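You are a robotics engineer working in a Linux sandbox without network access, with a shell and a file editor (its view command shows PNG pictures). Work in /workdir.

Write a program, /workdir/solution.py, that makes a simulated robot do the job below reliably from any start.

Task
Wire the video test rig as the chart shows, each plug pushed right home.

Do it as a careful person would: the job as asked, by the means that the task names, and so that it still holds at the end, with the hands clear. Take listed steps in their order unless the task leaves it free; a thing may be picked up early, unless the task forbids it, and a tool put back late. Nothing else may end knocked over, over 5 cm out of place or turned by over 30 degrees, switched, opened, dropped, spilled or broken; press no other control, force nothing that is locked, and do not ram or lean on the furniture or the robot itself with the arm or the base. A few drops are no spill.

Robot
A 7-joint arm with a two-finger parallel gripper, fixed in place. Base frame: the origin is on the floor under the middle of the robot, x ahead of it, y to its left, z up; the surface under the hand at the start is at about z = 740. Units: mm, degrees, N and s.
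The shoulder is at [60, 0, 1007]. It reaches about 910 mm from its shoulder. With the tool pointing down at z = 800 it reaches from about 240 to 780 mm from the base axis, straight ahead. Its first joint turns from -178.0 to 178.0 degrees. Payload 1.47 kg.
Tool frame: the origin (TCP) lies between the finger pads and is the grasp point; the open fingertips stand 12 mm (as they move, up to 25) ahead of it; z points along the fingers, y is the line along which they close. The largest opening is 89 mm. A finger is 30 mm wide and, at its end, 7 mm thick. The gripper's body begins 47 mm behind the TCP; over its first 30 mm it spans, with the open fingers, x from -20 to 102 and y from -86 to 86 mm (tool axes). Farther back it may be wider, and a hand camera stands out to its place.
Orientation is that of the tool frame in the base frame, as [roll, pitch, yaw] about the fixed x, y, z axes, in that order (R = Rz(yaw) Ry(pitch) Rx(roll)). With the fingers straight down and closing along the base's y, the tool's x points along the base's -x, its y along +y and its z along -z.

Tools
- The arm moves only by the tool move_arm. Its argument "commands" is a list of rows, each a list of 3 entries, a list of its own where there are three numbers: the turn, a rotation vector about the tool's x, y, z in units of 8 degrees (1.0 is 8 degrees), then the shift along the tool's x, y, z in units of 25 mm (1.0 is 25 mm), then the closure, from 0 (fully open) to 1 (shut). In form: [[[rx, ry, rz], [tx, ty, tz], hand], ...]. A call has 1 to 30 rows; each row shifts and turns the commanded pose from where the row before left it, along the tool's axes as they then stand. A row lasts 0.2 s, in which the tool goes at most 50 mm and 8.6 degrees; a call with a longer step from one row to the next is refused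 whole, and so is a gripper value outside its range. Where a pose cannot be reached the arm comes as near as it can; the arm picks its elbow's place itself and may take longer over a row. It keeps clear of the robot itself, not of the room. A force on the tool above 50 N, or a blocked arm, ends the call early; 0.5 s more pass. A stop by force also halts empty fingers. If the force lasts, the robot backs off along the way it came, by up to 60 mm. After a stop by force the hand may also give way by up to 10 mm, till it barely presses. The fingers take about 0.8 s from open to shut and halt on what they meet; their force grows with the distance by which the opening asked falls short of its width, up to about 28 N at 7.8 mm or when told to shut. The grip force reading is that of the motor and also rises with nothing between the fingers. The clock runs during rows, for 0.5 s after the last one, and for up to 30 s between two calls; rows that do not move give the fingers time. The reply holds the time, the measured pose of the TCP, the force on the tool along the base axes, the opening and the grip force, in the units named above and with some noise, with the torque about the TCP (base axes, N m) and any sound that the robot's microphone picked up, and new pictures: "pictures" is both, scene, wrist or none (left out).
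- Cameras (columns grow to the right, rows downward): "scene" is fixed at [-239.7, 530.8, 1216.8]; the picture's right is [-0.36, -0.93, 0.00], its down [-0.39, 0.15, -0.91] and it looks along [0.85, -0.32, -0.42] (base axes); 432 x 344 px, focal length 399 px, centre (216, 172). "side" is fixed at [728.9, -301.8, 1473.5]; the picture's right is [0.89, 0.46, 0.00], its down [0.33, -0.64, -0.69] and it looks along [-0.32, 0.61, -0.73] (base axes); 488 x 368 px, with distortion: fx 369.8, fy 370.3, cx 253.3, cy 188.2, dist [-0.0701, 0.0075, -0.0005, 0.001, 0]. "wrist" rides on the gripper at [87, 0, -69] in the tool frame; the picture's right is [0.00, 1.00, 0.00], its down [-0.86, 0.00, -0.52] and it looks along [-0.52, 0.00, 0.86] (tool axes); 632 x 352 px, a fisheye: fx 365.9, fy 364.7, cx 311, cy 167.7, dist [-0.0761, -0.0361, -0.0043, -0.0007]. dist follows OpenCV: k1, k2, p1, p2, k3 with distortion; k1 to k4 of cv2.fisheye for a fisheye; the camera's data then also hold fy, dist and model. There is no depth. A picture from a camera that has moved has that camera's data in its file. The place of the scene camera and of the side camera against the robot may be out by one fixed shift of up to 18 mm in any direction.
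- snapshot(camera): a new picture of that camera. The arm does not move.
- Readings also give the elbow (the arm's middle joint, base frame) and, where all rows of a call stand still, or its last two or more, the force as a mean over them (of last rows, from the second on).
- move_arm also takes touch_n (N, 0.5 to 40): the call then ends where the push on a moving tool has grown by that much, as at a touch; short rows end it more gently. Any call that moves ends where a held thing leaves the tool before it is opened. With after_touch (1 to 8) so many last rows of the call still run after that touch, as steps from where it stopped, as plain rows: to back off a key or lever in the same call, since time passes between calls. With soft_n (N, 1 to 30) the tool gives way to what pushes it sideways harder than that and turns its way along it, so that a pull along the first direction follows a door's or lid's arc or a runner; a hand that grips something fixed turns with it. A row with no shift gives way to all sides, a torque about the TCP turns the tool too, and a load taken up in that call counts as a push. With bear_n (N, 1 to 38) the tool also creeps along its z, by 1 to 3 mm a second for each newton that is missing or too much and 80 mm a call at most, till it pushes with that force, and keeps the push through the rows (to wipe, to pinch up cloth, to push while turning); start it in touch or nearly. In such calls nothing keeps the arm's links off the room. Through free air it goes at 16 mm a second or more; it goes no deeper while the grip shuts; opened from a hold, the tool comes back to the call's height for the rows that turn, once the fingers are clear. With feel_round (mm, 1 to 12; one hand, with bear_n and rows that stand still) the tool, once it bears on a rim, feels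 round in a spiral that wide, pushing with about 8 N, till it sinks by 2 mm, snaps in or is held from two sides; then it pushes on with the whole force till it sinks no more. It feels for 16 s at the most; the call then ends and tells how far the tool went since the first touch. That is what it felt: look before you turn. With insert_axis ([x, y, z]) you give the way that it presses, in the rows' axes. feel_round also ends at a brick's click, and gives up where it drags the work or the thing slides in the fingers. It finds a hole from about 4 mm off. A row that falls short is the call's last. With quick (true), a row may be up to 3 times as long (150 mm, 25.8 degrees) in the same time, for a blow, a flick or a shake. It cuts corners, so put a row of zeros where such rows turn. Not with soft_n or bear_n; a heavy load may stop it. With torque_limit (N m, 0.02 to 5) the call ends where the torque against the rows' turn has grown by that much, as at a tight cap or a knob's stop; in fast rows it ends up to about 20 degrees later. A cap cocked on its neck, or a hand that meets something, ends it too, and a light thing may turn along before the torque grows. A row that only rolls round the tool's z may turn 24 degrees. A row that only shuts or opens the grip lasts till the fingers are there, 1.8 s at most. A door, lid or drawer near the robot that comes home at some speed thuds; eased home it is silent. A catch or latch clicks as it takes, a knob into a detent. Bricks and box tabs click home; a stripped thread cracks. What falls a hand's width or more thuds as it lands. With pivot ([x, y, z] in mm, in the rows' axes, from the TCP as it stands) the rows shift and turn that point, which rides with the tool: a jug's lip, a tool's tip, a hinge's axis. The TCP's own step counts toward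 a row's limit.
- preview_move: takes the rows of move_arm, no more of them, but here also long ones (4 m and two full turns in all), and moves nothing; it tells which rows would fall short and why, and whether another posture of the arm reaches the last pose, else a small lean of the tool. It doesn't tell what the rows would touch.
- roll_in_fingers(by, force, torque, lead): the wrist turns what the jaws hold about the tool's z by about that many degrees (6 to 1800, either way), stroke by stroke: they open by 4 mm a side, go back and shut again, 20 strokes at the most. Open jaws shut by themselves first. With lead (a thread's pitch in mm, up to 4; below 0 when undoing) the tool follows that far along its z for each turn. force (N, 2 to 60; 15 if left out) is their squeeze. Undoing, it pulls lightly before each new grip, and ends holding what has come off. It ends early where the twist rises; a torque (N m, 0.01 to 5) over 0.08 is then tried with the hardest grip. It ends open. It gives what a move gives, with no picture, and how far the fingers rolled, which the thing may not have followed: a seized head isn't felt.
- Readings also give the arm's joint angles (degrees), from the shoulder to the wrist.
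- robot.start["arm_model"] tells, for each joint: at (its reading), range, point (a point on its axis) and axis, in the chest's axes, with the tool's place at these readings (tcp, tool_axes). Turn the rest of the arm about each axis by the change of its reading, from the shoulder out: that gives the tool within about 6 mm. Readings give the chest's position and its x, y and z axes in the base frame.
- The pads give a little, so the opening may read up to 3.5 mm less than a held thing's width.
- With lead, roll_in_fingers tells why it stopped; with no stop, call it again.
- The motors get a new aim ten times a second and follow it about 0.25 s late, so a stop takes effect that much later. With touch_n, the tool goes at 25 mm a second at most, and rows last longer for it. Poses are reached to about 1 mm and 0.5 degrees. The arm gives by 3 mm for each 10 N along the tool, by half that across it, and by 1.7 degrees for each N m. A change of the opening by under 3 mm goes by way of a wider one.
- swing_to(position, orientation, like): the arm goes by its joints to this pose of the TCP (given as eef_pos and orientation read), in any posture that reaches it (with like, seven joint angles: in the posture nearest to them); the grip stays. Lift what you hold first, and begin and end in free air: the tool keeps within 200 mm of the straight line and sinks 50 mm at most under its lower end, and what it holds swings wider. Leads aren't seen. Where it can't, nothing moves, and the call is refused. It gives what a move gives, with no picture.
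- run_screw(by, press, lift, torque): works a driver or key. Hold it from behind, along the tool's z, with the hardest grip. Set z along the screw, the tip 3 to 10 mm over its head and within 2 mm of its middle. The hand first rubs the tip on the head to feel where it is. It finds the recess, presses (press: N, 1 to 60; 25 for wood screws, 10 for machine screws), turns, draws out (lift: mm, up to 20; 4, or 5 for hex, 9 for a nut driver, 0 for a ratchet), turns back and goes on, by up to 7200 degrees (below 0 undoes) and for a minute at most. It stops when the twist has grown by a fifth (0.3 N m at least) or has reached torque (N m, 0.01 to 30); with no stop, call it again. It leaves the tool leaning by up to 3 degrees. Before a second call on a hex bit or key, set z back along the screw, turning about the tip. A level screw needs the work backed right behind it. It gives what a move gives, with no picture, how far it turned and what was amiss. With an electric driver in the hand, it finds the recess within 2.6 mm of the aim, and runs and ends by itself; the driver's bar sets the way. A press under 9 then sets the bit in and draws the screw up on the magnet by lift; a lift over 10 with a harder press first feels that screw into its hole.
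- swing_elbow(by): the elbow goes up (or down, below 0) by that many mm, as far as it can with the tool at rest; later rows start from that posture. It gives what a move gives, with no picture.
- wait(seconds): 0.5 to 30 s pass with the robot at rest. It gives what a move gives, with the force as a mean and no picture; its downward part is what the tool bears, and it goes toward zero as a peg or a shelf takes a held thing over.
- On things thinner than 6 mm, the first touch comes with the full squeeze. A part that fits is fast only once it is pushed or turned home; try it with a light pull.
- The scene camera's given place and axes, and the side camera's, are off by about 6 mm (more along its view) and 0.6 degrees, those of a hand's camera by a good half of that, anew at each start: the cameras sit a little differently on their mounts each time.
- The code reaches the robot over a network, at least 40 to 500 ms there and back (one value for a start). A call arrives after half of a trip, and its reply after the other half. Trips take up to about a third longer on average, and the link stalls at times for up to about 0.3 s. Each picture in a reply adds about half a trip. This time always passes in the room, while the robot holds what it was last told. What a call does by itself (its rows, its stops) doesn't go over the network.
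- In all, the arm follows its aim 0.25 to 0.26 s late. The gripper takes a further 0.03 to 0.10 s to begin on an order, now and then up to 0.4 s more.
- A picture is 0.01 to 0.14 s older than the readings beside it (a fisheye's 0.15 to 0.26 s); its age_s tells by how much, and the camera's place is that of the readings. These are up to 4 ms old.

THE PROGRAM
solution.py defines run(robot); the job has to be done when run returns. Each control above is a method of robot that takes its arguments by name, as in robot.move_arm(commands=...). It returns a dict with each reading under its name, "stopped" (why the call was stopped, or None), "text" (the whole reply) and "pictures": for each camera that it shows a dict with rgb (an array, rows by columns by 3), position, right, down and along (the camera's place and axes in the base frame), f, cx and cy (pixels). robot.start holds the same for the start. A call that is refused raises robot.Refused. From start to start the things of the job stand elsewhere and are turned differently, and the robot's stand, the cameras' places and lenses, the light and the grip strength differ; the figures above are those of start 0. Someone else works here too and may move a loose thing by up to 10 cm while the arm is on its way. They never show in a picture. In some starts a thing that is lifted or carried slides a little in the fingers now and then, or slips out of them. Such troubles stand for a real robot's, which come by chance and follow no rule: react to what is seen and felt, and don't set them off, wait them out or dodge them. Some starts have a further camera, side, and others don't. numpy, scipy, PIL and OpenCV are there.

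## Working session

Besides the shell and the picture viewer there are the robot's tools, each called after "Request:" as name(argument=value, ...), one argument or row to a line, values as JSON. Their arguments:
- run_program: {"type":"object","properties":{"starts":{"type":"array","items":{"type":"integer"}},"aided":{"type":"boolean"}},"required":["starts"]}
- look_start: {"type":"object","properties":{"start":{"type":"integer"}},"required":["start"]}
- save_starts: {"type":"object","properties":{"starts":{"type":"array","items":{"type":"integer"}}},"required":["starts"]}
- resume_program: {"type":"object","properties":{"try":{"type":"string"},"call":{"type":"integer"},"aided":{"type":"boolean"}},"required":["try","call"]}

Start 0 reads:
time: 0.0
eef_pos: [361.6, 134.9, 1058.0]
orientation: [-180.0, 0.0, -180.0]
wrist_force: [-0.4, 0.2, -0.5]
wrist_torque: [0.0, -0.01, -0.01]
opening: 88.7
grip_force: 0.0
joint angles: [62.3, -34.2, -28.5, 128.6, -15.7, 82.6, -139.8]
elbow: [20.5, -123.2, 1273.1]
chest position: [0.1, -0.0, 1007.1]
chest axes: [[1.0, 0.0004, 0.0], [-0.0004, 1.0, 0.0], [0.0, 0.0, 1.0]]
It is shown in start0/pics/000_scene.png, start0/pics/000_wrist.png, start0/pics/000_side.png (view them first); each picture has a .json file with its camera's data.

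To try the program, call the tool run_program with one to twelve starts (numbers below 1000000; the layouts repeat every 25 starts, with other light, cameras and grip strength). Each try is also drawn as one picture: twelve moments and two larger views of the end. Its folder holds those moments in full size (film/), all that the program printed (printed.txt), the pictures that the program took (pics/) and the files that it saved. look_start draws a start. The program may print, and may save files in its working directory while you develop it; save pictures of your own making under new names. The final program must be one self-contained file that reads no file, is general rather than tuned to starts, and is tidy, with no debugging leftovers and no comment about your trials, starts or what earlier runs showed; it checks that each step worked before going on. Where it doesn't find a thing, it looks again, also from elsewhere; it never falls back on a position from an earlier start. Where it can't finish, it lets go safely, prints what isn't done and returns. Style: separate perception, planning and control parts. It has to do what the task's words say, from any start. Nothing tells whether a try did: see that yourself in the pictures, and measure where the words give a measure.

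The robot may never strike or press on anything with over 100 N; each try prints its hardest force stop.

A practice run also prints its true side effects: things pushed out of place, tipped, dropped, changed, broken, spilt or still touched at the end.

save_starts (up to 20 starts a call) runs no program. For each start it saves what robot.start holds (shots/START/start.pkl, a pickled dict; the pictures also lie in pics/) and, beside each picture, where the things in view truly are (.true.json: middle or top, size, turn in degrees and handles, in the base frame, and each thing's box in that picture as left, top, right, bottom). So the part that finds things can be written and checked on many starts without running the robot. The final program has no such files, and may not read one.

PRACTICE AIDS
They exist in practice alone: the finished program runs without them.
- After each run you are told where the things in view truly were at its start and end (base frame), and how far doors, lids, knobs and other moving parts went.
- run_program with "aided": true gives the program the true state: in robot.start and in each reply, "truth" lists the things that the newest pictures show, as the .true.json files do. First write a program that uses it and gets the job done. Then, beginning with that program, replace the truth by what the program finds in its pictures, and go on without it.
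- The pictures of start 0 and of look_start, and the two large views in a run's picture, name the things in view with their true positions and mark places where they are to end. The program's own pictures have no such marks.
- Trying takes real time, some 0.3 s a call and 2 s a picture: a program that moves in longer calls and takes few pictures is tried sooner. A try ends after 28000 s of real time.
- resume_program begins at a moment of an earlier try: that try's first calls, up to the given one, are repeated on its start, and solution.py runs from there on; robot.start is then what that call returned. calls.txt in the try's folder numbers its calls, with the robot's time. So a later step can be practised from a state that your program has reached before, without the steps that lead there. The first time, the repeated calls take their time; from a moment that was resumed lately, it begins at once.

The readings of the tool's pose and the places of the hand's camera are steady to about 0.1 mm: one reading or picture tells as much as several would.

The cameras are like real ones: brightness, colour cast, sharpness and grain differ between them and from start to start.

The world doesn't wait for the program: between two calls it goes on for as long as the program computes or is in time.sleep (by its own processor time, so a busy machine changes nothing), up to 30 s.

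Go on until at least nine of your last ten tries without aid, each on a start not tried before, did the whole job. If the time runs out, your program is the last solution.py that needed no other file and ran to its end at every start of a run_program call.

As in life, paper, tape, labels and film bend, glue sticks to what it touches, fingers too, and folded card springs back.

```bash
cd /workdir && ls -laR . | head -50 && cat start0/pics/*.json && nproc && free -g && python3 -c "import cv2, numpy, scipy; print(cv2.__version__, numpy.__version__, scipy.__version__)"; python3 --version; pip list 2>/dev/null
```

```text
.:
total 16
drwxr-xr-x  4 agent agent 4096 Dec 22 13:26 .
drwxr-xr-x 22 root  root  4096 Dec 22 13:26 ..
drwxr-xr-x  2 agent agent 4096 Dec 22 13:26 pics
drwxr-xr-x  3 agent agent 4096 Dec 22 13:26 start0

./pics:
total 8
drwxr-xr-x 2 agent agent 4096 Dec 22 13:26 .
drwxr-xr-x 4 agent agent 4096 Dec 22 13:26 ..

./start0:
total 12
drwxr-xr-x 3 agent agent 4096 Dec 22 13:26 .
drwxr-xr-x 4 agent agent 4096 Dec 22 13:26 ..
drwxr-xr-x 2 agent agent 4096 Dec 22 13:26 pics

./start0/pics:
total 840
drwxr-xr-x 2 agent agent   4096 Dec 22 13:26 .
drwxr-xr-x 3 agent agent   4096 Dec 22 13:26 ..
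-rw-r--r-- 1 agent agent    198 Jan  1  1970 000_scene.json
-rw-r--r-- 1 agent agent 233021 Jan  1  1970 000_scene.png
-rw-r--r-- 1 agent agent    273 Jan  1  1970 000_side.json
-rw-r--r-- 1 agent agent 274396 Jan  1  1970 000_side.png
-rw-r--r-- 1 agent agent    269 Jan  1  1970 000_wrist.json
-rw-r--r-- 1 agent agent 330253 Jan  1  1970 000_wrist.png
{"position": [-239.7, 530.8, 1216.8], "right": [-0.3553, -0.9348, 0.0], "down": [-0.3904, 0.1484, -0.9086], "along": [0.8493, -0.3228, -0.4177], "f": 399.0, "cx": 216.0, "cy": 172.0, "age_s": 0.019}{"position": [728.9, -301.8, 1473.5], "right": [0.8883, 0.4593, 0.0], "down": [0.3334, -0.6449, -0.6876], "along": [-0.3158, 0.6108, -0.726], "f": 369.8, "cx": 253.3, "cy": 188.2, "fy": 370.3, "dist": [-0.0701, 0.0075, -0.0005, 0.001, 0], "model": "radial", "age_s": 0.041}{"position": [275.7, 134.3, 1126.6], "right": [-0.0006, 1.0, 0.001], "down": [0.8558, -0.0, 0.5173], "along": [0.5173, 0.0011, -0.8558], "f": 365.9, "cx": 311.0, "cy": 167.7, "fy": 364.7, "dist": [-0.0761, -0.0361, -0.0043, -0.0007], "model": "fisheye", "age_s": 0.194}2
               total        used        free      shared  buff/cache   available
Mem:               3           0           3           0           0           3
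Swap:              0           0           0
4.12.0 2.3.5 1.16.1
Python 3.13.15
```

View /workdir/start0/pics/000_scene.png

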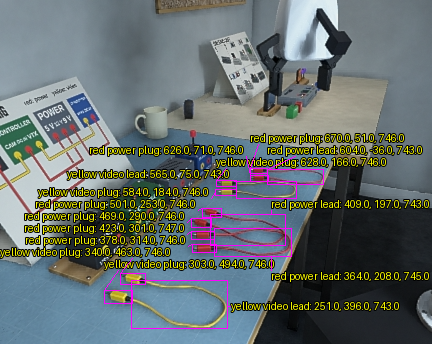

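View /workdir/start0/pics/000_wrist.png

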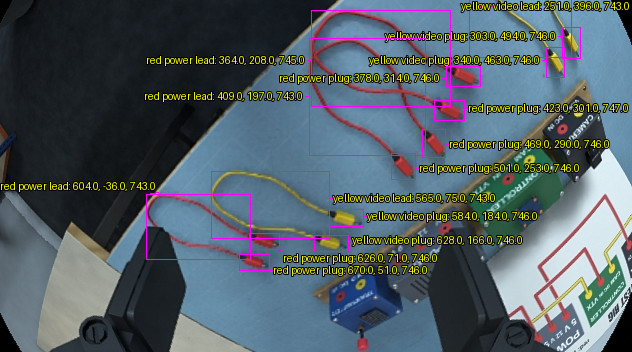

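View /workdir/start0/pics/000_side.png

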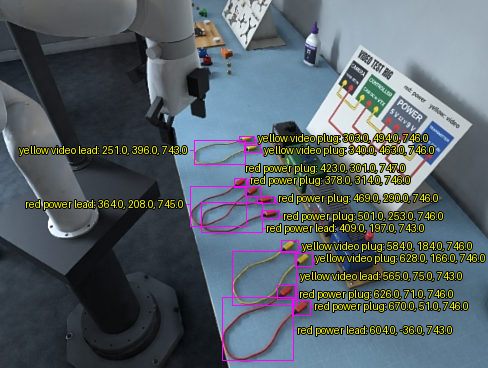

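Request:
save_starts(
  starts=[0,1,2,3,4,5,6,7,8,9,10,11],
)

```text
shots/0: start.pkl, pics/000_scene.true.json, pics/000_wrist.true.json, pics/000_side.true.json
shots/1: start.pkl, pics/000_scene.true.json, pics/000_wrist.true.json, pics/000_side.true.json
shots/2: start.pkl, pics/000_scene.true.json, pics/000_wrist.true.json, pics/000_side.true.json
shots/3: start.pkl, pics/000_scene.true.json, pics/000_wrist.true.json, pics/000_side.true.json
shots/4: start.pkl, pics/000_scene.true.json, pics/000_wrist.true.json, pics/000_side.true.json
shots/5: start.pkl, pics/000_scene.true.json, pics/000_wrist.true.json, pics/000_side.true.json
shots/6: start.pkl, pics/000_scene.true.json, pics/000_wrist.true.json, pics/000_side.true.json
shots/7: start.pkl, pics/000_scene.true.json, pics/000_wrist.true.json, pics/000_side.true.json
shots/8: start.pkl, pics/000_scene.true.json, pics/000_wrist.true.json, pics/000_side.true.json
shots/9: start.pkl, pics/000_scene.true.json, pics/000_wrist.true.json, pics/000_side.true.json
shots/10: start.pkl, pics/000_scene.true.json, pics/000_wrist.true.json, pics/000_side.true.json
shots/11: start.pkl, pics/000_scene.true.json, pics/000_wrist.true.json, pics/000_side.true.json
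```

```bash
cd /workdir && ls shots/0/pics; cat shots/0/pics/000_side.true.json; echo; python3 -c "
import pickle
d=pickle.load(open('shots/0/start.pkl','rb'))
for k,v in d.items():
    if k!='pictures': print(k,':',v)
for k,v in d['pictures'].items():
    print(k,{a:(b if a!='rgb' else b.shape) for a,b in v.items()})
"
```

```text
000_scene.json
000_scene.png
000_scene.true.json
000_side.json
000_side.png
000_side.true.json
000_wrist.json
000_wrist.png
000_wrist.true.json
{"time_s": 0.0, "things": [{"name": "yellow video lead", "centre": [251.0, 396.0, 743.0], "corners": [[324.0, 445.0, 746.0], [288.0, 476.0, 746.0], [191.0, 371.0, 742.0], [230.0, 333.0, 742.0]], "top_z": 746.0, "box": [194, 140, 245, 164]}, {"name": "yellow video plug", "centre": [303.0, 494.0, 746.0], "size": [13.0, 13.0, 52.0], "yaw": -41.0, "tilt": 90, "foot_top_z": [740.0, 753.0], "box": [239, 136, 254, 142]}, {"name": "yellow video plug", "centre": [340.0, 463.0, 746.0], "size": [13.0, 13.0, 52.0], "yaw": -41.0, "tilt": 90, "foot_top_z": [740.0, 753.0], "box": [244, 145, 260, 152]}, {"name": "red power lead", "centre": [364.0, 208.0, 745.0], "corners": [[415.0, 281.0, 748.0], [371.0, 294.0, 747.0], [317.0, 162.0, 742.0], [367.0, 142.0, 746.0]], "top_z": 748.0, "box": [190, 186, 246, 226]}, {"name": "red power plug", "centre": [378.0, 314.0, 746.0], "size": [13.0, 13.0, 48.0], "yaw": -17.0, "tilt": 90, "foot_top_z": [740.0, 753.0], "box": [234, 178, 246, 187]}, {"name": "red power plug", "centre": [423.0, 301.0, 747.0], "size": [13.0, 13.0, 48.0], "yaw": -22.0, "tilt": 88, "foot_top_z": [740.0, 754.0], "box": [245, 186, 260, 196]}, {"name": "red power lead", "centre": [409.0, 197.0, 743.0], "corners": [[453.0, 274.0, 746.0], [347.0, 179.0, 742.0], [381.0, 136.0, 742.0], [485.0, 238.0, 746.0]], "top_z":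 746.0, "box": [201, 202, 262, 232]}, {"name": "red power plug", "centre": [469.0, 290.0, 746.0], "size": [13.0, 13.0, 48.0], "yaw": -45.0, "tilt": 90, "foot_top_z": [740.0, 753.0], "box": [257, 196, 274, 203]}, {"name": "red power plug", "centre": [501.0, 253.0, 746.0], "size": [13.0, 13.0, 48.0], "yaw": -45.0, "tilt": 90, "foot_top_z": [740.0, 753.0], "box": [261, 210, 279, 218]}, {"name": "yellow video lead", "centre": [565.0, 75.0, 743.0], "corners": [[619.0, 144.0, 746.0], [575.0, 162.0, 746.0], [516.0, 32.0, 742.0], [565.0, 8.0, 742.0]], "top_z": 746.0, "box": [232, 251, 296, 305]}, {"name": "yellow video plug", "centre": [584.0, 184.0, 746.0], "size": [13.0, 13.0, 52.0], "yaw": -23.0, "tilt": 90, "foot_top_z": [740.0, 753.0], "box": [281, 240, 298, 252]}, {"name": "yellow video plug", "centre": [628.0, 166.0, 746.0], "size": [13.0, 13.0, 52.0], "yaw": -23.0, "tilt": 90, "foot_top_z": [740.0, 753.0], "box": [295, 253, 312, 266]}, {"name": "red power lead", "centre": [604.0, -36.0, 743.0], "corners": [[661.0, 31.0, 746.0], [617.0, 51.0, 746.0], [554.0, -77.0, 742.0], [602.0, -103.0, 742.0]], "top_z": 746.0, "box": [222, 297, 293, 360]}, {"name": "red power plug", "centre": [626.0, 71.0, 746.0], "size": [13.0, 13.0, 48.0], "yaw": -24.0, "tilt": 90, "foot_top_z": [740.0, 753.0], "box": [277, 285, 295, 299]}, {"name": "red power plug", "centre": [670.0, 51.0, 746.0], "size": [13.0, 13.0, 48.0], "yaw": -24.0, "tilt": 90, "foot_top_z": [740.0, 753.0], "box": [292, 300, 310, 315]}]}
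stopped : None
text : time: 0.0
eef_pos: [361.6, 134.9, 1058.0]
orientation: [-180.0, 0.0, -180.0]
wrist_force: [-0.4, 0.2, -0.5]
wrist_torque: [0.0, -0.01, -0.01]
opening: 88.7
grip_force: 0.0
joint angles: [62.3, -34.2, -28.5, 128.6, -15.7, 82.6, -139.8]
elbow: [20.5, -123.2, 1273.1]
chest position: [0.1, -0.0, 1007.1]
chest axes: [[1.0, 0.0004, 0.0], [-0.0004, 1.0, 0.0], [0.0, 0.0, 1.0]]
time : 0.0
eef_pos : [361.6, 134.9, 1058.0]
orientation : [-180.0, 0.0, -180.0]
wrist_force : [-0.4, 0.2, -0.5]
wrist_torque : [0.0, -0.01, -0.01]
opening : 88.7
grip_force : 0.0
joint angles : [62.3, -34.2, -28.5, 128.6, -15.7, 82.6, -139.8]
elbow : [20.5, -123.2, 1273.1]
chest position : [0.1, -0.0, 1007.1]
chest axes : [[1.0, 0.0004, 0.0], [-0.0004, 1.0, 0.0], [0.0, 0.0, 1.0]]
arm_model : {'at': [62.31, -34.2, -28.54, 128.57, -15.72, 82.55, -139.84], 'range': [[-175.0, 175.0], [-116.0, 118.0], [-175.0, 175.0], [-3.0, 181.0], [-175.0, 175.0], [-95.0, 178.0], [-175.0, 175.0]], 'point': [[60.0, 0.0, 0.0], [60.0, 0.0, 0.0], [-16.5, -145.8, 242.3], [23.4, -123.7, 268.3], [303.8, 85.6, 297.8], [303.8, 85.6, 297.8], [361.9, 134.6, 200.8]], 'axis': [[0.0, 0.0, 1.0], [-0.8855, 0.4647, 0.0], [-0.2612, -0.4977, 0.8271], [-0.5942, 0.7582, 0.2686], [0.7576, 0.6397, -0.1296], [-0.6451, 0.7641, 0.0], [0.0, 0.0, -1.0]], 'slides': [False, False, False, False, False, False, False], 'tcp': [361.9, 134.6, 51.0], 'tool_axes': [[-1.0, -0.0003, 0.0], [-0.0003, 1.0, 0.0], [0.0, 0.0, -1.0]]}
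scene {'position': array([-239.7,  530.8, 1216.8]), 'right': array([-0.3553, -0.9348,  0.    ]), 'down': array([-0.3904,  0.1484, -0.9086]), 'along': array([ 0.8493, -0.3228, -0.4177]), 'f': 399.0, 'cx': 216.0, 'cy': 172.0, 'age_s': 0.019, 'rgb': (344, 432, 3)}
wrist {'position': array([ 275.7,  134.3, 1126.6]), 'right': array([-6.e-04,  1.e+00,  1.e-03]), 'down': array([ 0.8558, -0.    ,  0.5173]), 'along': array([ 0.5173,  0.0011, -0.8558]), 'f': 365.9, 'cx': 311.0, 'cy': 167.7, 'fy': 364.7, 'dist': array([-0.0761, -0.0361, -0.0043, -0.0007]), 'model': 'fisheye', 'age_s': 0.194, 'rgb': (352, 632, 3)}
side {'position': array([ 728.9, -301.8, 1473.5]), 'right': array([0.8883, 0.4593, 0.    ]), 'down': array([ 0.3334, -0.6449, -0.6876]), 'along': array([-0.3158,  0.6108, -0.726 ]), 'f': 369.8, 'cx': 253.3, 'cy': 188.2, 'fy': 370.3, 'dist': array([-0.0701,  0.0075, -0.0005,  0.001 ,  0.    ]), 'model': 'radial', 'age_s': 0.041, 'rgb': (368, 488, 3)}
```

```bash
cd /workdir && python3 -c "
import pickle
for i in range(12):
    d=pickle.load(open(f'shots/{i}/start.pkl','rb'))
    print(i,d['eef_pos'],d['orientation'],d.get('chest position'))
    for k,v in d['pictures'].items():
        print('   ',k,{a:(b if a!='rgb' else b.shape) for a,b in v.items() if a in ('rgb','position','along','f','cx','cy','dist')})
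"; python3 -c "
import pkgutil
print([m.name for m in pkgutil.iter_modules() if 'site-packages' in str(m.module_finder)])"; which gcc g++ cc; fc-list | head
```

```text
0 [361.6, 134.9, 1058.0] [-180.0, 0.0, -180.0] [0.1, -0.0, 1007.1]
    scene {'position': array([-239.7,  530.8, 1216.8]), 'along': array([ 0.8493, -0.3228, -0.4177]), 'f': 399.0, 'cx': 216.0, 'cy': 172.0, 'rgb': (344, 432, 3)}
    wrist {'position': array([ 275.7,  134.3, 1126.6]), 'along': array([ 0.5173,  0.0011, -0.8558]), 'f': 365.9, 'cx': 311.0, 'cy': 167.7, 'dist': array([-0.0761, -0.0361, -0.0043, -0.0007]), 'rgb': (352, 632, 3)}
    side {'position': array([ 728.9, -301.8, 1473.5]), 'along': array([-0.3158,  0.6108, -0.726 ]), 'f': 369.8, 'cx': 253.3, 'cy': 188.2, 'dist': array([-0.0701,  0.0075, -0.0005,  0.001 ,  0.    ]), 'rgb': (368, 488, 3)}
1 [384.6, 42.5, 1116.8] [180.0, 0.0, -180.0] [-0.1, -0.0, 1007.0]
    scene {'position': array([-153.2,  732.4, 1241.7]), 'along': array([ 0.7346, -0.5071, -0.4508]), 'f': 377.9, 'cx': 216.0, 'cy': 172.0, 'rgb': (344, 432, 3)}
    wrist {'position': array([ 297.5,   41.6, 1185. ]), 'along': array([ 0.5175,  0.0013, -0.8557]), 'f': 365.9, 'cx': 311.0, 'cy': 167.7, 'dist': array([-0.0761, -0.0361, -0.0043, -0.0007]), 'rgb': (352, 632, 3)}
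    side {'position': array([ 713.2, -183.8, 1558.9]), 'along': array([-0.285 ,  0.5547, -0.7817]), 'f': 409.4, 'cx': 253.3, 'cy': 188.2, 'dist': array([-0.0701,  0.0075, -0.0005,  0.001 ,  0.    ]), 'rgb': (368, 488, 3)}
2 [270.1, 415.9, 1028.7] [180.0, 0.0, 180.0] [0.1, -0.1, 1006.9]
    scene {'position': array([-299.1,  395. , 1226.6]), 'along': array([ 0.8728, -0.1163, -0.4741]), 'f': 429.3, 'cx': 216.0, 'cy': 172.0, 'rgb': (344, 432, 3)}
    wrist {'position': array([ 183. ,  416.8, 1097. ]), 'along': array([ 0.5175,  0.0013, -0.8557]), 'f': 365.9, 'cx': 311.0, 'cy': 167.7, 'dist': array([-0.0761, -0.0361, -0.0043, -0.0007]), 'rgb': (352, 632, 3)}
    side {'position': array([ 651.9, -299.4, 1521.4]), 'along': array([-0.2285,  0.6488, -0.7258]), 'f': 390.4, 'cx': 253.3, 'cy': 188.2, 'dist': array([-0.0701,  0.0075, -0.0005,  0.001 ,  0.    ]), 'rgb': (368, 488, 3)}
3 [387.8, 55.6, 1053.2] [-180.0, 0.0, 180.0] [0.1, -0.0, 1007.0]
    scene {'position': array([-263. ,  480. , 1386.8]), 'along': array([ 0.7658, -0.192 , -0.6138]), 'f': 391.3, 'cx': 216.0, 'cy': 172.0, 'rgb': (344, 432, 3)}
    wrist {'position': array([ 300.5,   55.6, 1121.3]), 'along': array([ 0.5175, -0.0012, -0.8557]), 'f': 365.9, 'cx': 311.0, 'cy': 167.7, 'dist': array([-0.0761, -0.0361, -0.0043, -0.0007]), 'rgb': (352, 632, 3)}
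    side {'position': array([ 770.8, -370.6, 1353.4]), 'along': array([-0.4163,  0.7302, -0.5417]), 'f': 432.2, 'cx': 253.3, 'cy': 188.2, 'dist': array([-0.0701,  0.0075, -0.0005,  0.001 ,  0.    ]), 'rgb': (368, 488, 3)}
4 [408.7, 15.3, 1095.3] [180.0, 0.0, 180.0] [-0.0, 0.0, 1007.1]
    scene {'position': array([-120.7,  600.6, 1412.7]), 'along': array([ 0.6707, -0.3456, -0.6563]), 'f': 442.7, 'cx': 216.0, 'cy': 172.0, 'rgb': (344, 432, 3)}
    wrist {'position': array([ 322.7,   15.9, 1163.3]), 'along': array([ 5.174e-01,  5.000e-04, -8.557e-01]), 'f': 365.9, 'cx': 311.0, 'cy': 167.7, 'dist': array([-0.0761, -0.0361, -0.0043, -0.0007]), 'rgb': (352, 632, 3)}
    side {'position': array([ 642.1, -357.2, 1413.7]), 'along': array([-0.2354,  0.7549, -0.6122]), 'f': 408.7, 'cx': 253.3, 'cy': 188.2, 'dist': array([-0.0701,  0.0075, -0.0005,  0.001 ,  0.    ]), 'rgb': (368, 488, 3)}
5 [402.7, 350.6, 1038.6] [180.0, 0.0, -180.0] [-0.1, 0.1, 1007.0]
    scene {'position': array([-133. ,  542.9, 1158.2]), 'along': array([ 0.8264, -0.4349, -0.3577]), 'f': 408.9, 'cx': 216.0, 'cy': 172.0, 'rgb': (344, 432, 3)}
    wrist {'position': array([ 316.9,  350.1, 1106.8]), 'along': array([ 0.5176,  0.0015, -0.8556]), 'f': 365.9, 'cx': 311.0, 'cy': 167.7, 'dist': array([-0.0761, -0.0361, -0.0043, -0.0007]), 'rgb': (352, 632, 3)}
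    side {'position': array([ 720.1, -403.2, 1462. ]), 'along': array([-0.1981,  0.7261, -0.6585]), 'f': 425.0, 'cx': 253.3, 'cy': 188.2, 'dist': array([-0.0701,  0.0075, -0.0005,  0.001 ,  0.    ]), 'rgb': (368, 488, 3)}
6 [239.0, 286.0, 1031.2] [-180.0, 0.0, -180.0] [0.0, -0.0, 1007.0]
    scene {'position': array([ 525.6, -442.1, 1468.3]), 'along': array([-0.0786,  0.7331, -0.6755]), 'f': 378.8, 'cx': 216.0, 'cy': 172.0, 'rgb': (344, 432, 3)}
    wrist {'position': array([ 151.4,  285.6, 1099.2]), 'along': array([ 0.5176,  0.001 , -0.8556]), 'f': 365.9, 'cx': 311.0, 'cy': 167.7, 'dist': array([-0.0761, -0.0361, -0.0043, -0.0007]), 'rgb': (352, 632, 3)}
    side {'position': array([ 1052.8, -1011.3,  1798.8]), 'along': array([-0.3397,  0.7459, -0.573 ]), 'f': 477.7, 'cx': 253.3, 'cy': 188.2, 'dist': array([-0.0701,  0.0075, -0.0005,  0.001 ,  0.    ]), 'rgb': (368, 488, 3)}
7 [206.9, 418.4, 1070.2] [-180.0, 0.0, 180.0] [0.1, 0.0, 1007.0]
    scene {'position': array([ 801.2, -322.6, 1452.8]), 'along': array([-0.3361,  0.6411, -0.69  ]), 'f': 361.8, 'cx': 216.0, 'cy': 172.0, 'rgb': (344, 432, 3)}
    wrist {'position': array([ 119.8,  419.1, 1138.3]), 'along': array([ 5.181e-01, -4.000e-04, -8.553e-01]), 'f': 365.9, 'cx': 311.0, 'cy': 167.7, 'dist': array([-0.0761, -0.0361, -0.0043, -0.0007]), 'rgb': (352, 632, 3)}
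    side {'position': array([ 637.3, -978.2, 1929.8]), 'along': array([-0.1026,  0.7422, -0.6623]), 'f': 477.7, 'cx': 253.3, 'cy': 188.2, 'dist': array([-0.0701,  0.0075, -0.0005,  0.001 ,  0.    ]), 'rgb': (368, 488, 3)}
8 [283.2, 295.6, 1039.1] [-180.0, 0.0, 180.0] [-0.0, -0.1, 1007.1]
    scene {'position': array([ 612.1, -504.8, 1814.1]), 'along': array([-0.134 ,  0.6151, -0.777 ]), 'f': 472.6, 'cx': 216.0, 'cy': 172.0, 'rgb': (344, 432, 3)}
    wrist {'position': array([ 195.8,  295.6, 1107.2]), 'along': array([ 5.186e-01,  1.000e-04, -8.551e-01]), 'f': 365.9, 'cx': 311.0, 'cy': 167.7, 'dist': array([-0.0761, -0.0361, -0.0043, -0.0007]), 'rgb': (352, 632, 3)}
    side {'position': array([-119.9,  620.2, 1355.8]), 'along': array([ 0.6542, -0.4474, -0.6098]), 'f': 404.9, 'cx': 253.3, 'cy': 188.2, 'dist': array([-0.0701,  0.0075, -0.0005,  0.001 ,  0.    ]), 'rgb': (368, 488, 3)}
9 [122.7, 348.0, 1097.2] [180.0, 0.0, 180.0] [0.2, -0.1, 1006.8]
    scene {'position': array([-200.9,  670. , 1164. ]), 'along': array([ 0.822 , -0.4701, -0.3214]), 'f': 434.0, 'cx': 216.0, 'cy': 172.0, 'rgb': (344, 432, 3)}
    wrist {'position': array([  35.5,  347.8, 1165.8]), 'along': array([ 5.170e-01,  8.000e-04, -8.559e-01]), 'f': 365.9, 'cx': 311.0, 'cy': 167.7, 'dist': array([-0.0761, -0.0361, -0.0043, -0.0007]), 'rgb': (352, 632, 3)}
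    side {'position': array([ 517. , -372.8, 1484.8]), 'along': array([-0.0792,  0.7319, -0.6768]), 'f': 434.1, 'cx': 253.3, 'cy': 188.2, 'dist': array([-0.0701,  0.0075, -0.0005,  0.001 ,  0.    ]), 'rgb': (368, 488, 3)}
10 [434.9, -143.3, 1020.9] [180.0, 0.0, 180.0] [0.0, 0.1, 1007.0]
    scene {'position': array([-286.4,  503.7, 1212.7]), 'along': array([ 0.8207, -0.3975, -0.4103]), 'f': 420.5, 'cx': 216.0, 'cy': 172.0, 'rgb': (344, 432, 3)}
    wrist {'position': array([ 348.5, -143.9, 1089.4]), 'along': array([ 0.5177,  0.0013, -0.8556]), 'f': 365.9, 'cx': 311.0, 'cy': 167.7, 'dist': array([-0.0761, -0.0361, -0.0043, -0.0007]), 'rgb': (352, 632, 3)}
    side {'position': array([ 700.4, -423.7, 1475.4]), 'along': array([-0.2429,  0.6675, -0.7039]), 'f': 374.7, 'cx': 253.3, 'cy': 188.2, 'dist': array([-0.0701,  0.0075, -0.0005,  0.001 ,  0.    ]), 'rgb': (368, 488, 3)}
11 [325.0, 401.7, 1099.1] [180.0, 0.0, -180.0] [0.2, -0.1, 1006.9]
    scene {'position': array([-216.4,  407.8, 1209.6]), 'along': array([ 0.8689, -0.3264, -0.3721]), 'f': 472.6, 'cx': 216.0, 'cy': 172.0, 'rgb': (344, 432, 3)}
    wrist {'position': array([ 237.6,  401.9, 1167.5]), 'along': array([ 0.5174,  0.0031, -0.8558]), 'f': 365.9, 'cx': 311.0, 'cy': 167.7, 'dist': array([-0.0761, -0.0361, -0.0043, -0.0007]), 'rgb': (352, 632, 3)}
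    side {'position': array([ 821.1, -382.1, 1466.5]), 'along': array([-0.3109,  0.6501, -0.6934]), 'f': 360.1, 'cx': 253.3, 'cy': 188.2, 'dist': array([-0.0701,  0.0075, -0.0005,  0.001 ,  0.    ]), 'rgb': (368, 488, 3)}
['OpenGL', 'PIL', 'absl', 'etils', 'fsspec', 'glfw', 'importlib_resources', 'mujoco', 'numpy', 'scipy', 'typing_extensions', 'zipp']which: no gcc in (/usr/local/sbin:/usr/local/bin:/usr/sbin:/usr/bin:/sbin:/bin)
which: no g++ in (/usr/local/sbin:/usr/local/bin:/usr/sbin:/usr/bin:/sbin:/bin)
which: no cc in (/usr/local/sbin:/usr/local/bin:/usr/sbin:/usr/bin:/sbin:/bin)
bash: fc-list: command not found
```

Request:
save_starts(
  starts=[12,13,14,15,16,17,18,19,20,21,22,23,24,25,26,50],
)

```text
shots/12: start.pkl, pics/000_scene.true.json, pics/000_wrist.true.json, pics/000_side.true.json
shots/13: start.pkl, pics/000_scene.true.json, pics/000_wrist.true.json, pics/000_side.true.json
shots/14: start.pkl, pics/000_scene.true.json, pics/000_wrist.true.json, pics/000_side.true.json
shots/15: start.pkl, pics/000_scene.true.json, pics/000_wrist.true.json, pics/000_side.true.json
shots/16: start.pkl, pics/000_scene.true.json, pics/000_wrist.true.json, pics/000_side.true.json
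shots/17: start.pkl, pics/000_scene.true.json, pics/000_wrist.true.json, pics/000_side.true.json
shots/18: start.pkl, pics/000_scene.true.json, pics/000_wrist.true.json, pics/000_side.true.json
shots/19: start.pkl, pics/000_scene.true.json, pics/000_wrist.true.json, pics/000_side.true.json
shots/20: start.pkl, pics/000_scene.true.json, pics/000_wrist.true.json, pics/000_side.true.json
shots/21: start.pkl, pics/000_scene.true.json, pics/000_wrist.true.json, pics/000_side.true.json
shots/22: start.pkl, pics/000_scene.true.json, pics/000_wrist.true.json, pics/000_side.true.json
shots/23: start.pkl, pics/000_scene.true.json, pics/000_wrist.true.json, pics/000_side.true.json
shots/24: start.pkl, pics/000_scene.true.json, pics/000_wrist.true.json, pics/000_side.true.json
shots/25: start.pkl, pics/000_scene.true.json, pics/000_wrist.true.json, pics/000_side.true.json
shots/26: start.pkl, pics/000_scene.true.json, pics/000_wrist.true.json, pics/000_side.true.json
shots/50: start.pkl, pics/000_scene.true.json, pics/000_wrist.true.json, pics/000_side.true.json
```

```bash
cd /workdir && mkdir -p dev view && cat > dev/montage.py <<'EOF'
import pickle,sys,cv2,numpy as np
def load(i): return pickle.load(open(f'/workdir/shots/{i}/start.pkl','rb'))
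def grid(ims,cols):
    h=max(i.shape[0] for i in ims);w=max(i.shape[1] for i in ims)
    rows=(len(ims)+cols-1)//cols
    out=np.zeros((rows*h,cols*w,3),np.uint8)
    for k,i in enumerate(ims):
        out[k//cols*h:k//cols*h+i.shape[0],k%cols*w:k%cols*w+i.shape[1]]=i
    return out
def save(name,im): cv2.imwrite('/workdir/view/'+name+'.png',im[...,::-1])
if __name__=='__main__':
    cam=sys.argv[1]; cols=int(sys.argv[2]); ids=[int(a) for a in sys.argv[3:]]
    ims=[]
    for i in ids:
        p=load(i)['pictures']
        if cam in p:
            im=p[cam]['rgb'].copy(); cv2.putText(im,str(i),(5,20),0,0.7,(255,0,255),2); ims.append(im)
    save('m_'+cam,grid(ims,cols))
EOF
python3 dev/montage.py side 4 0 1 2 3 4 5 6 7 8 9 10 11; python3 dev/montage.py wrist 3 0 1 2 3 4 5 6 7 8 9 10 11;python3 dev/montage.py scene 4 0 1 2 3 4 5 6 7 8 9 10 11
```

```text
(no output)
```

View /workdir/view/m_side.png

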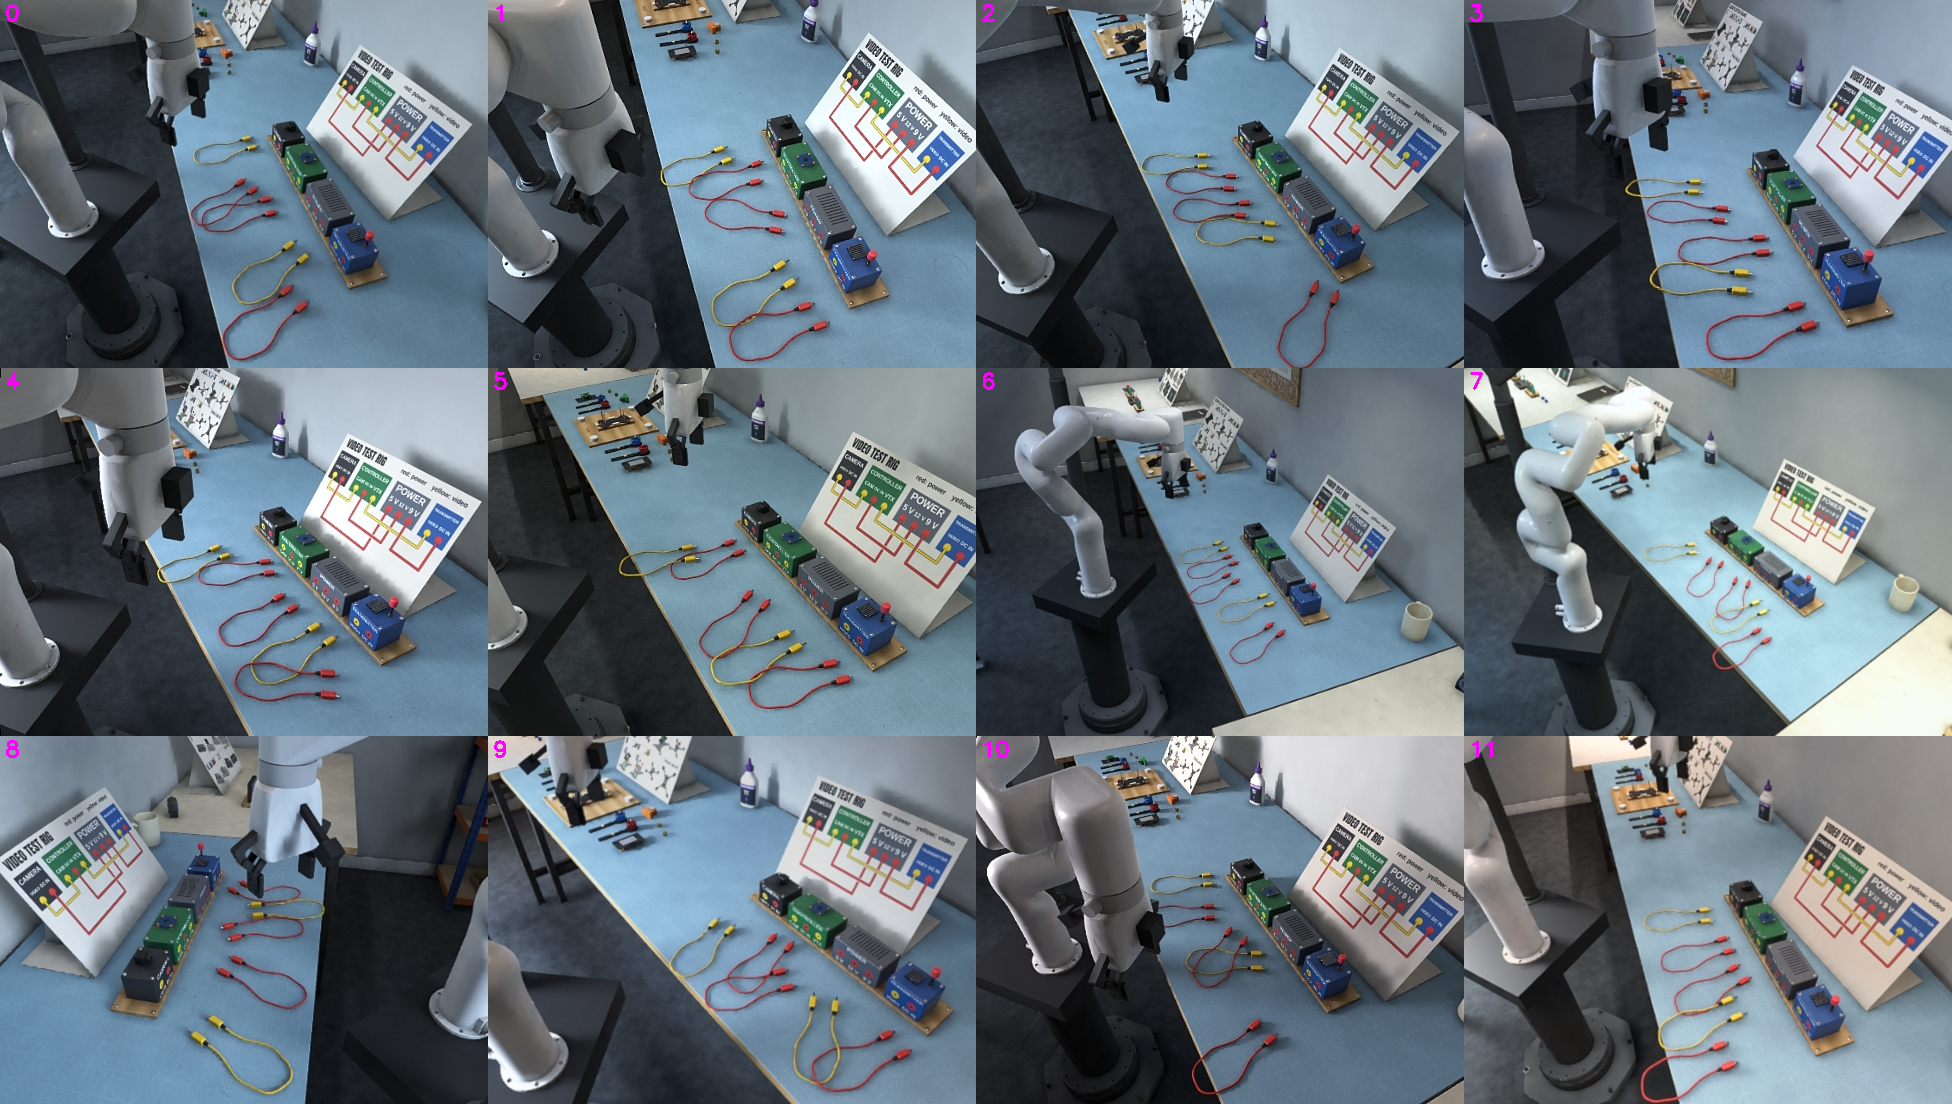

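View /workdir/view/m_wrist.png

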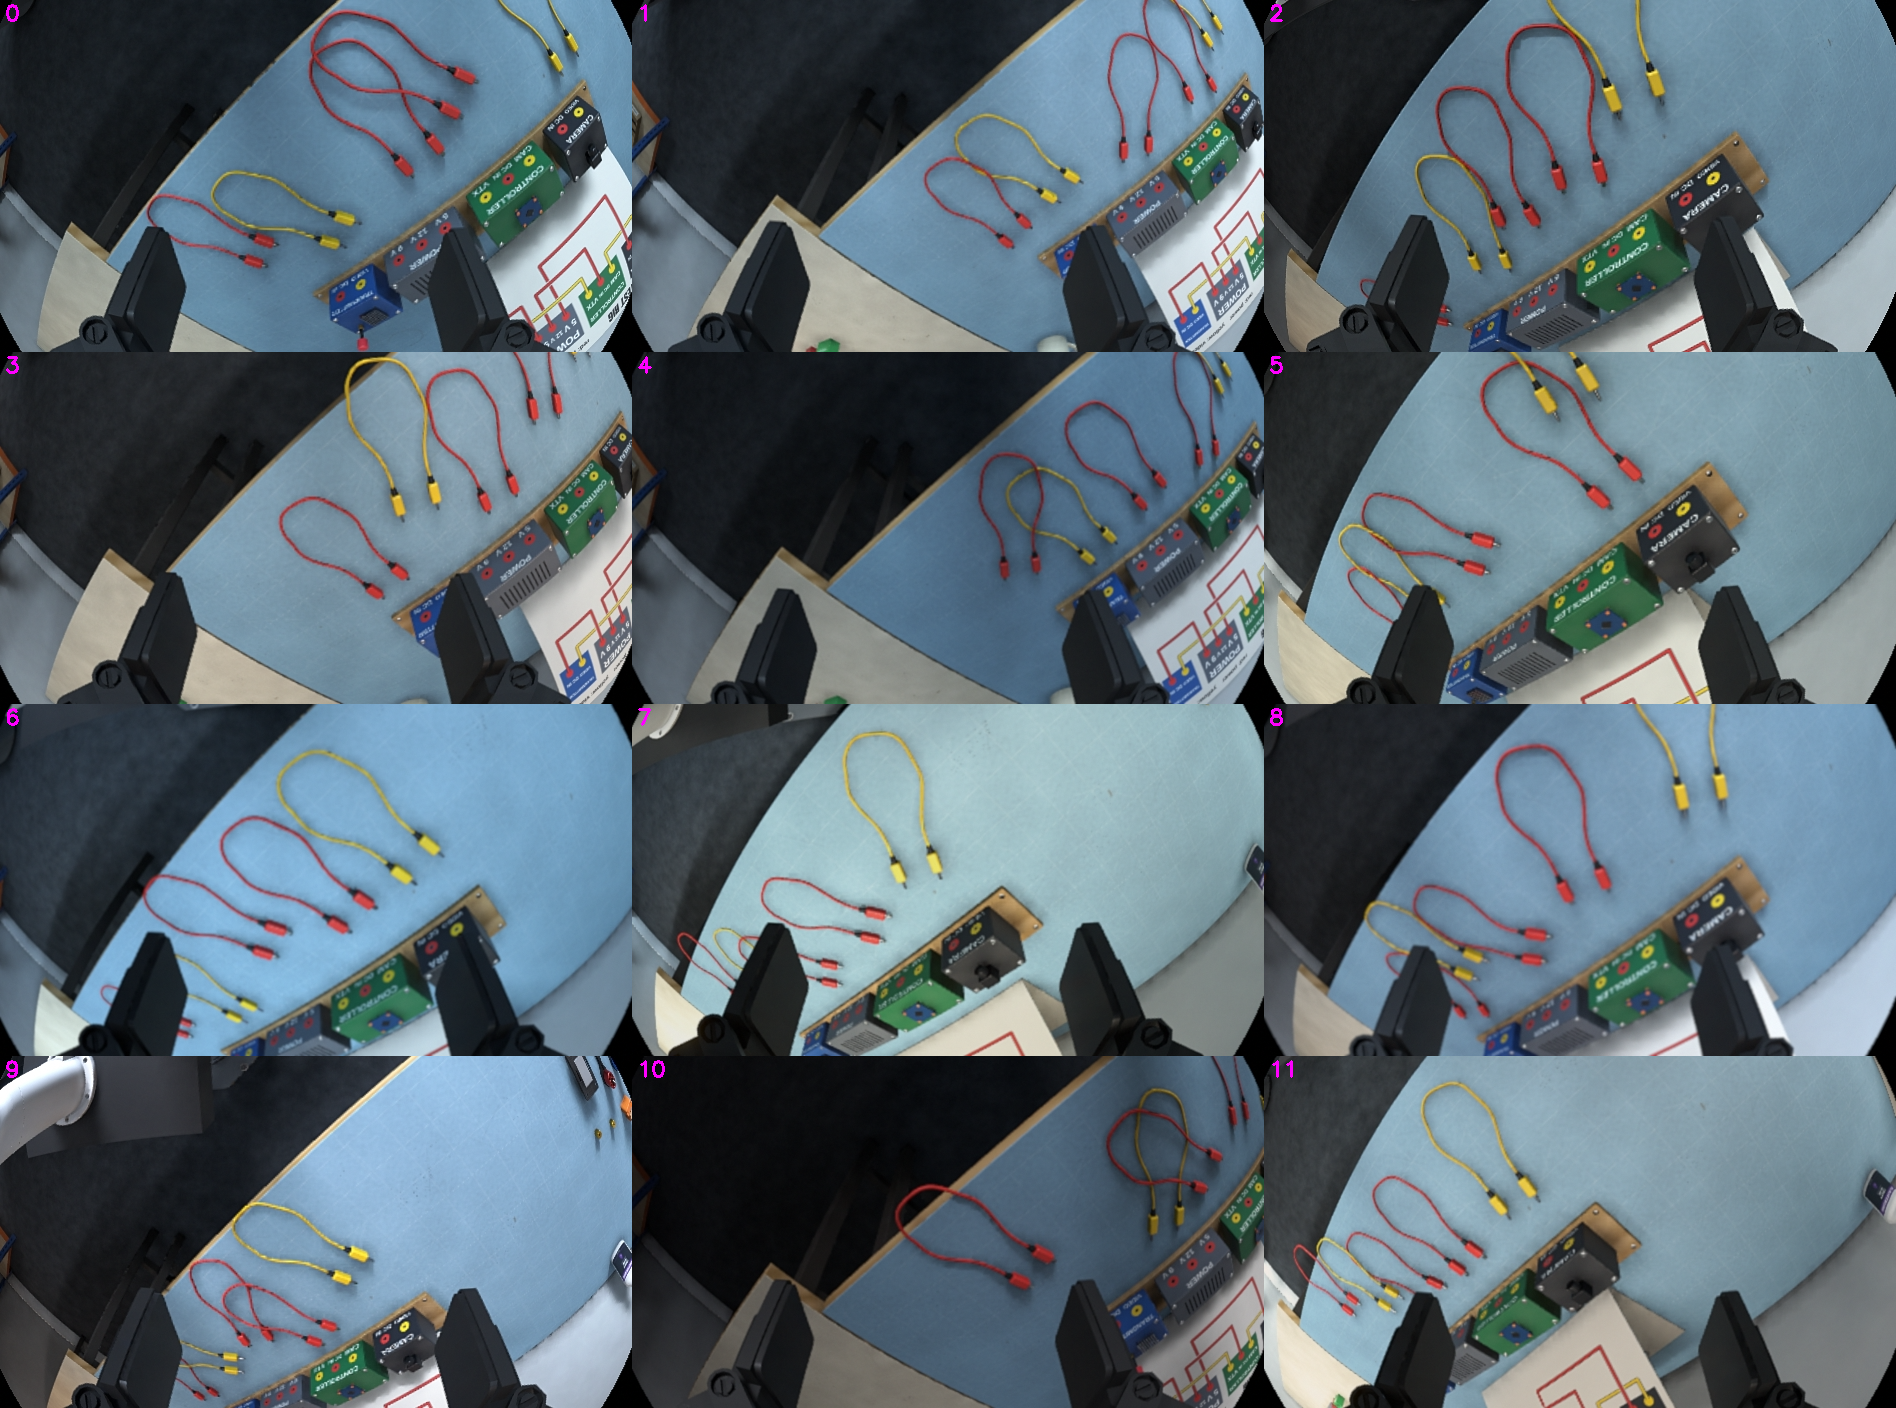

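View /workdir/view/m_scene.png

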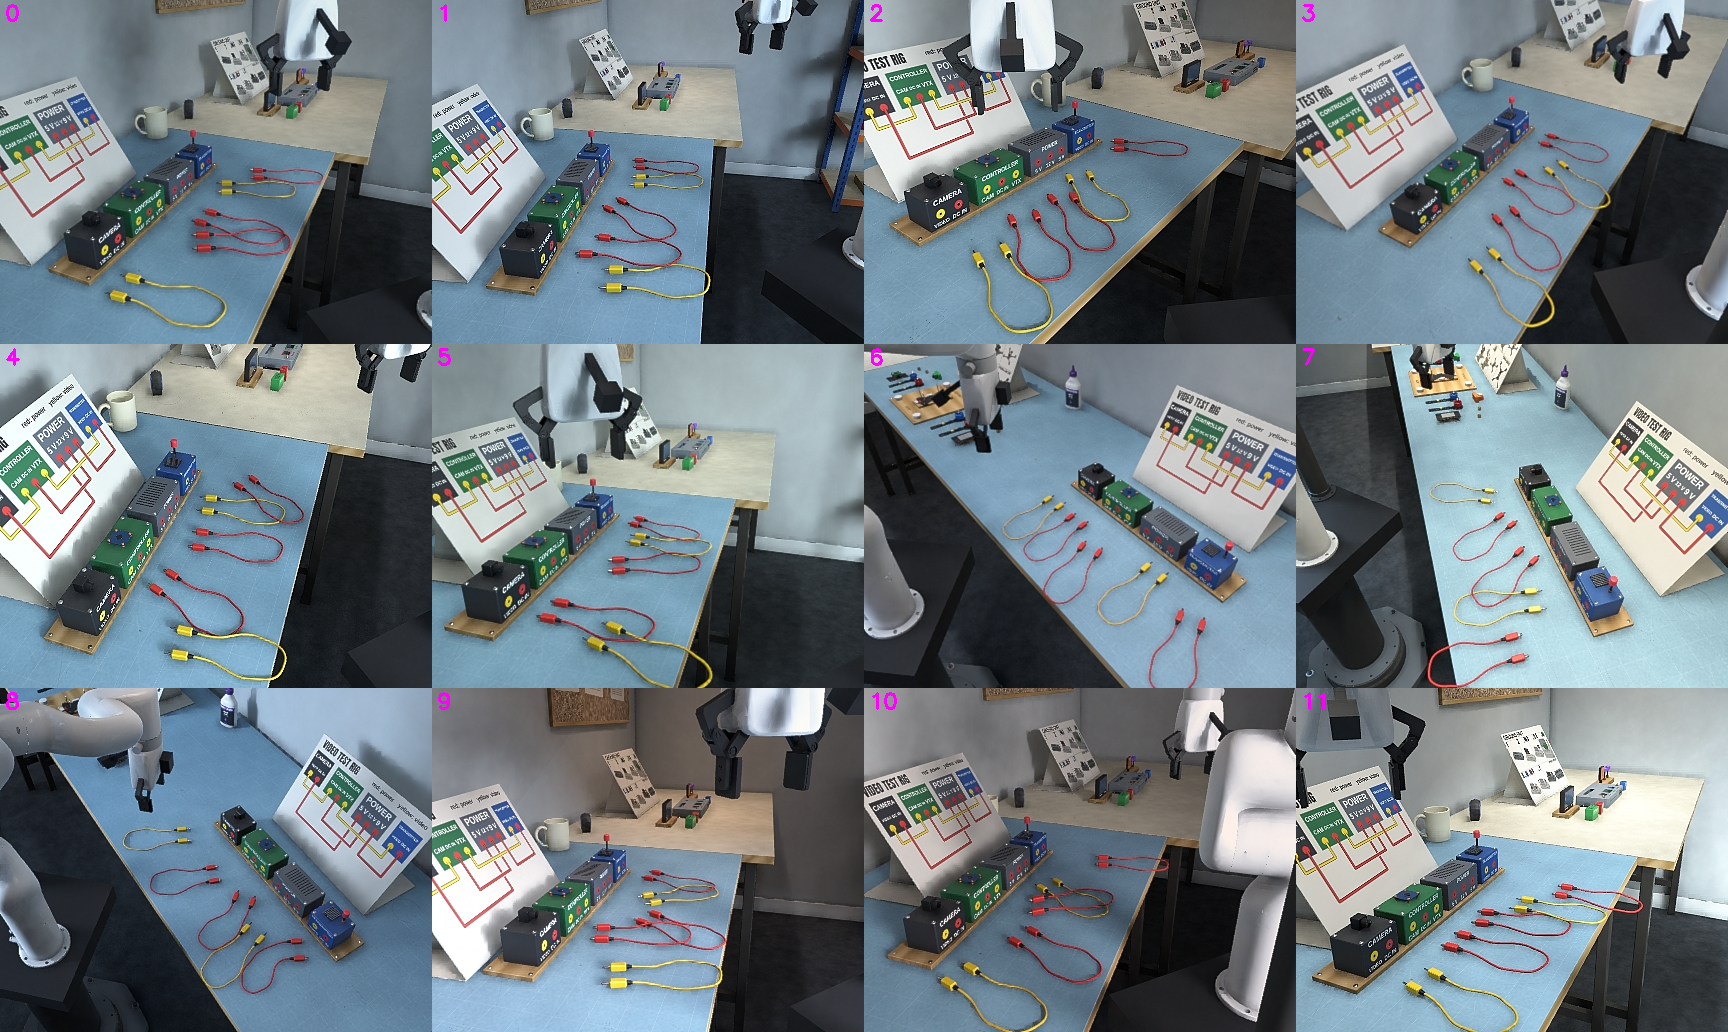

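```bash
cd /workdir && python3 dev/montage.py side 4 12 13 14 15 16 17 18 19 20 21 22 23 24 25 26 50; python3 - <<'EOF'
import sys; sys.path.insert(0,'dev')
from montage import *
a=load(4)['pictures']['side']['rgb'][50:320,230:488]
b=load(2)['pictures']['scene']['rgb'][30:344,0:300]
save('z',grid([cv2.resize(a,None,fx=3.5,fy=3.5,interpolation=cv2.INTER_CUBIC),cv2.resize(b,None,fx=3.2,fy=3.2,interpolation=cv2.INTER_CUBIC)],2))
EOF
```

```text
(no output)
```

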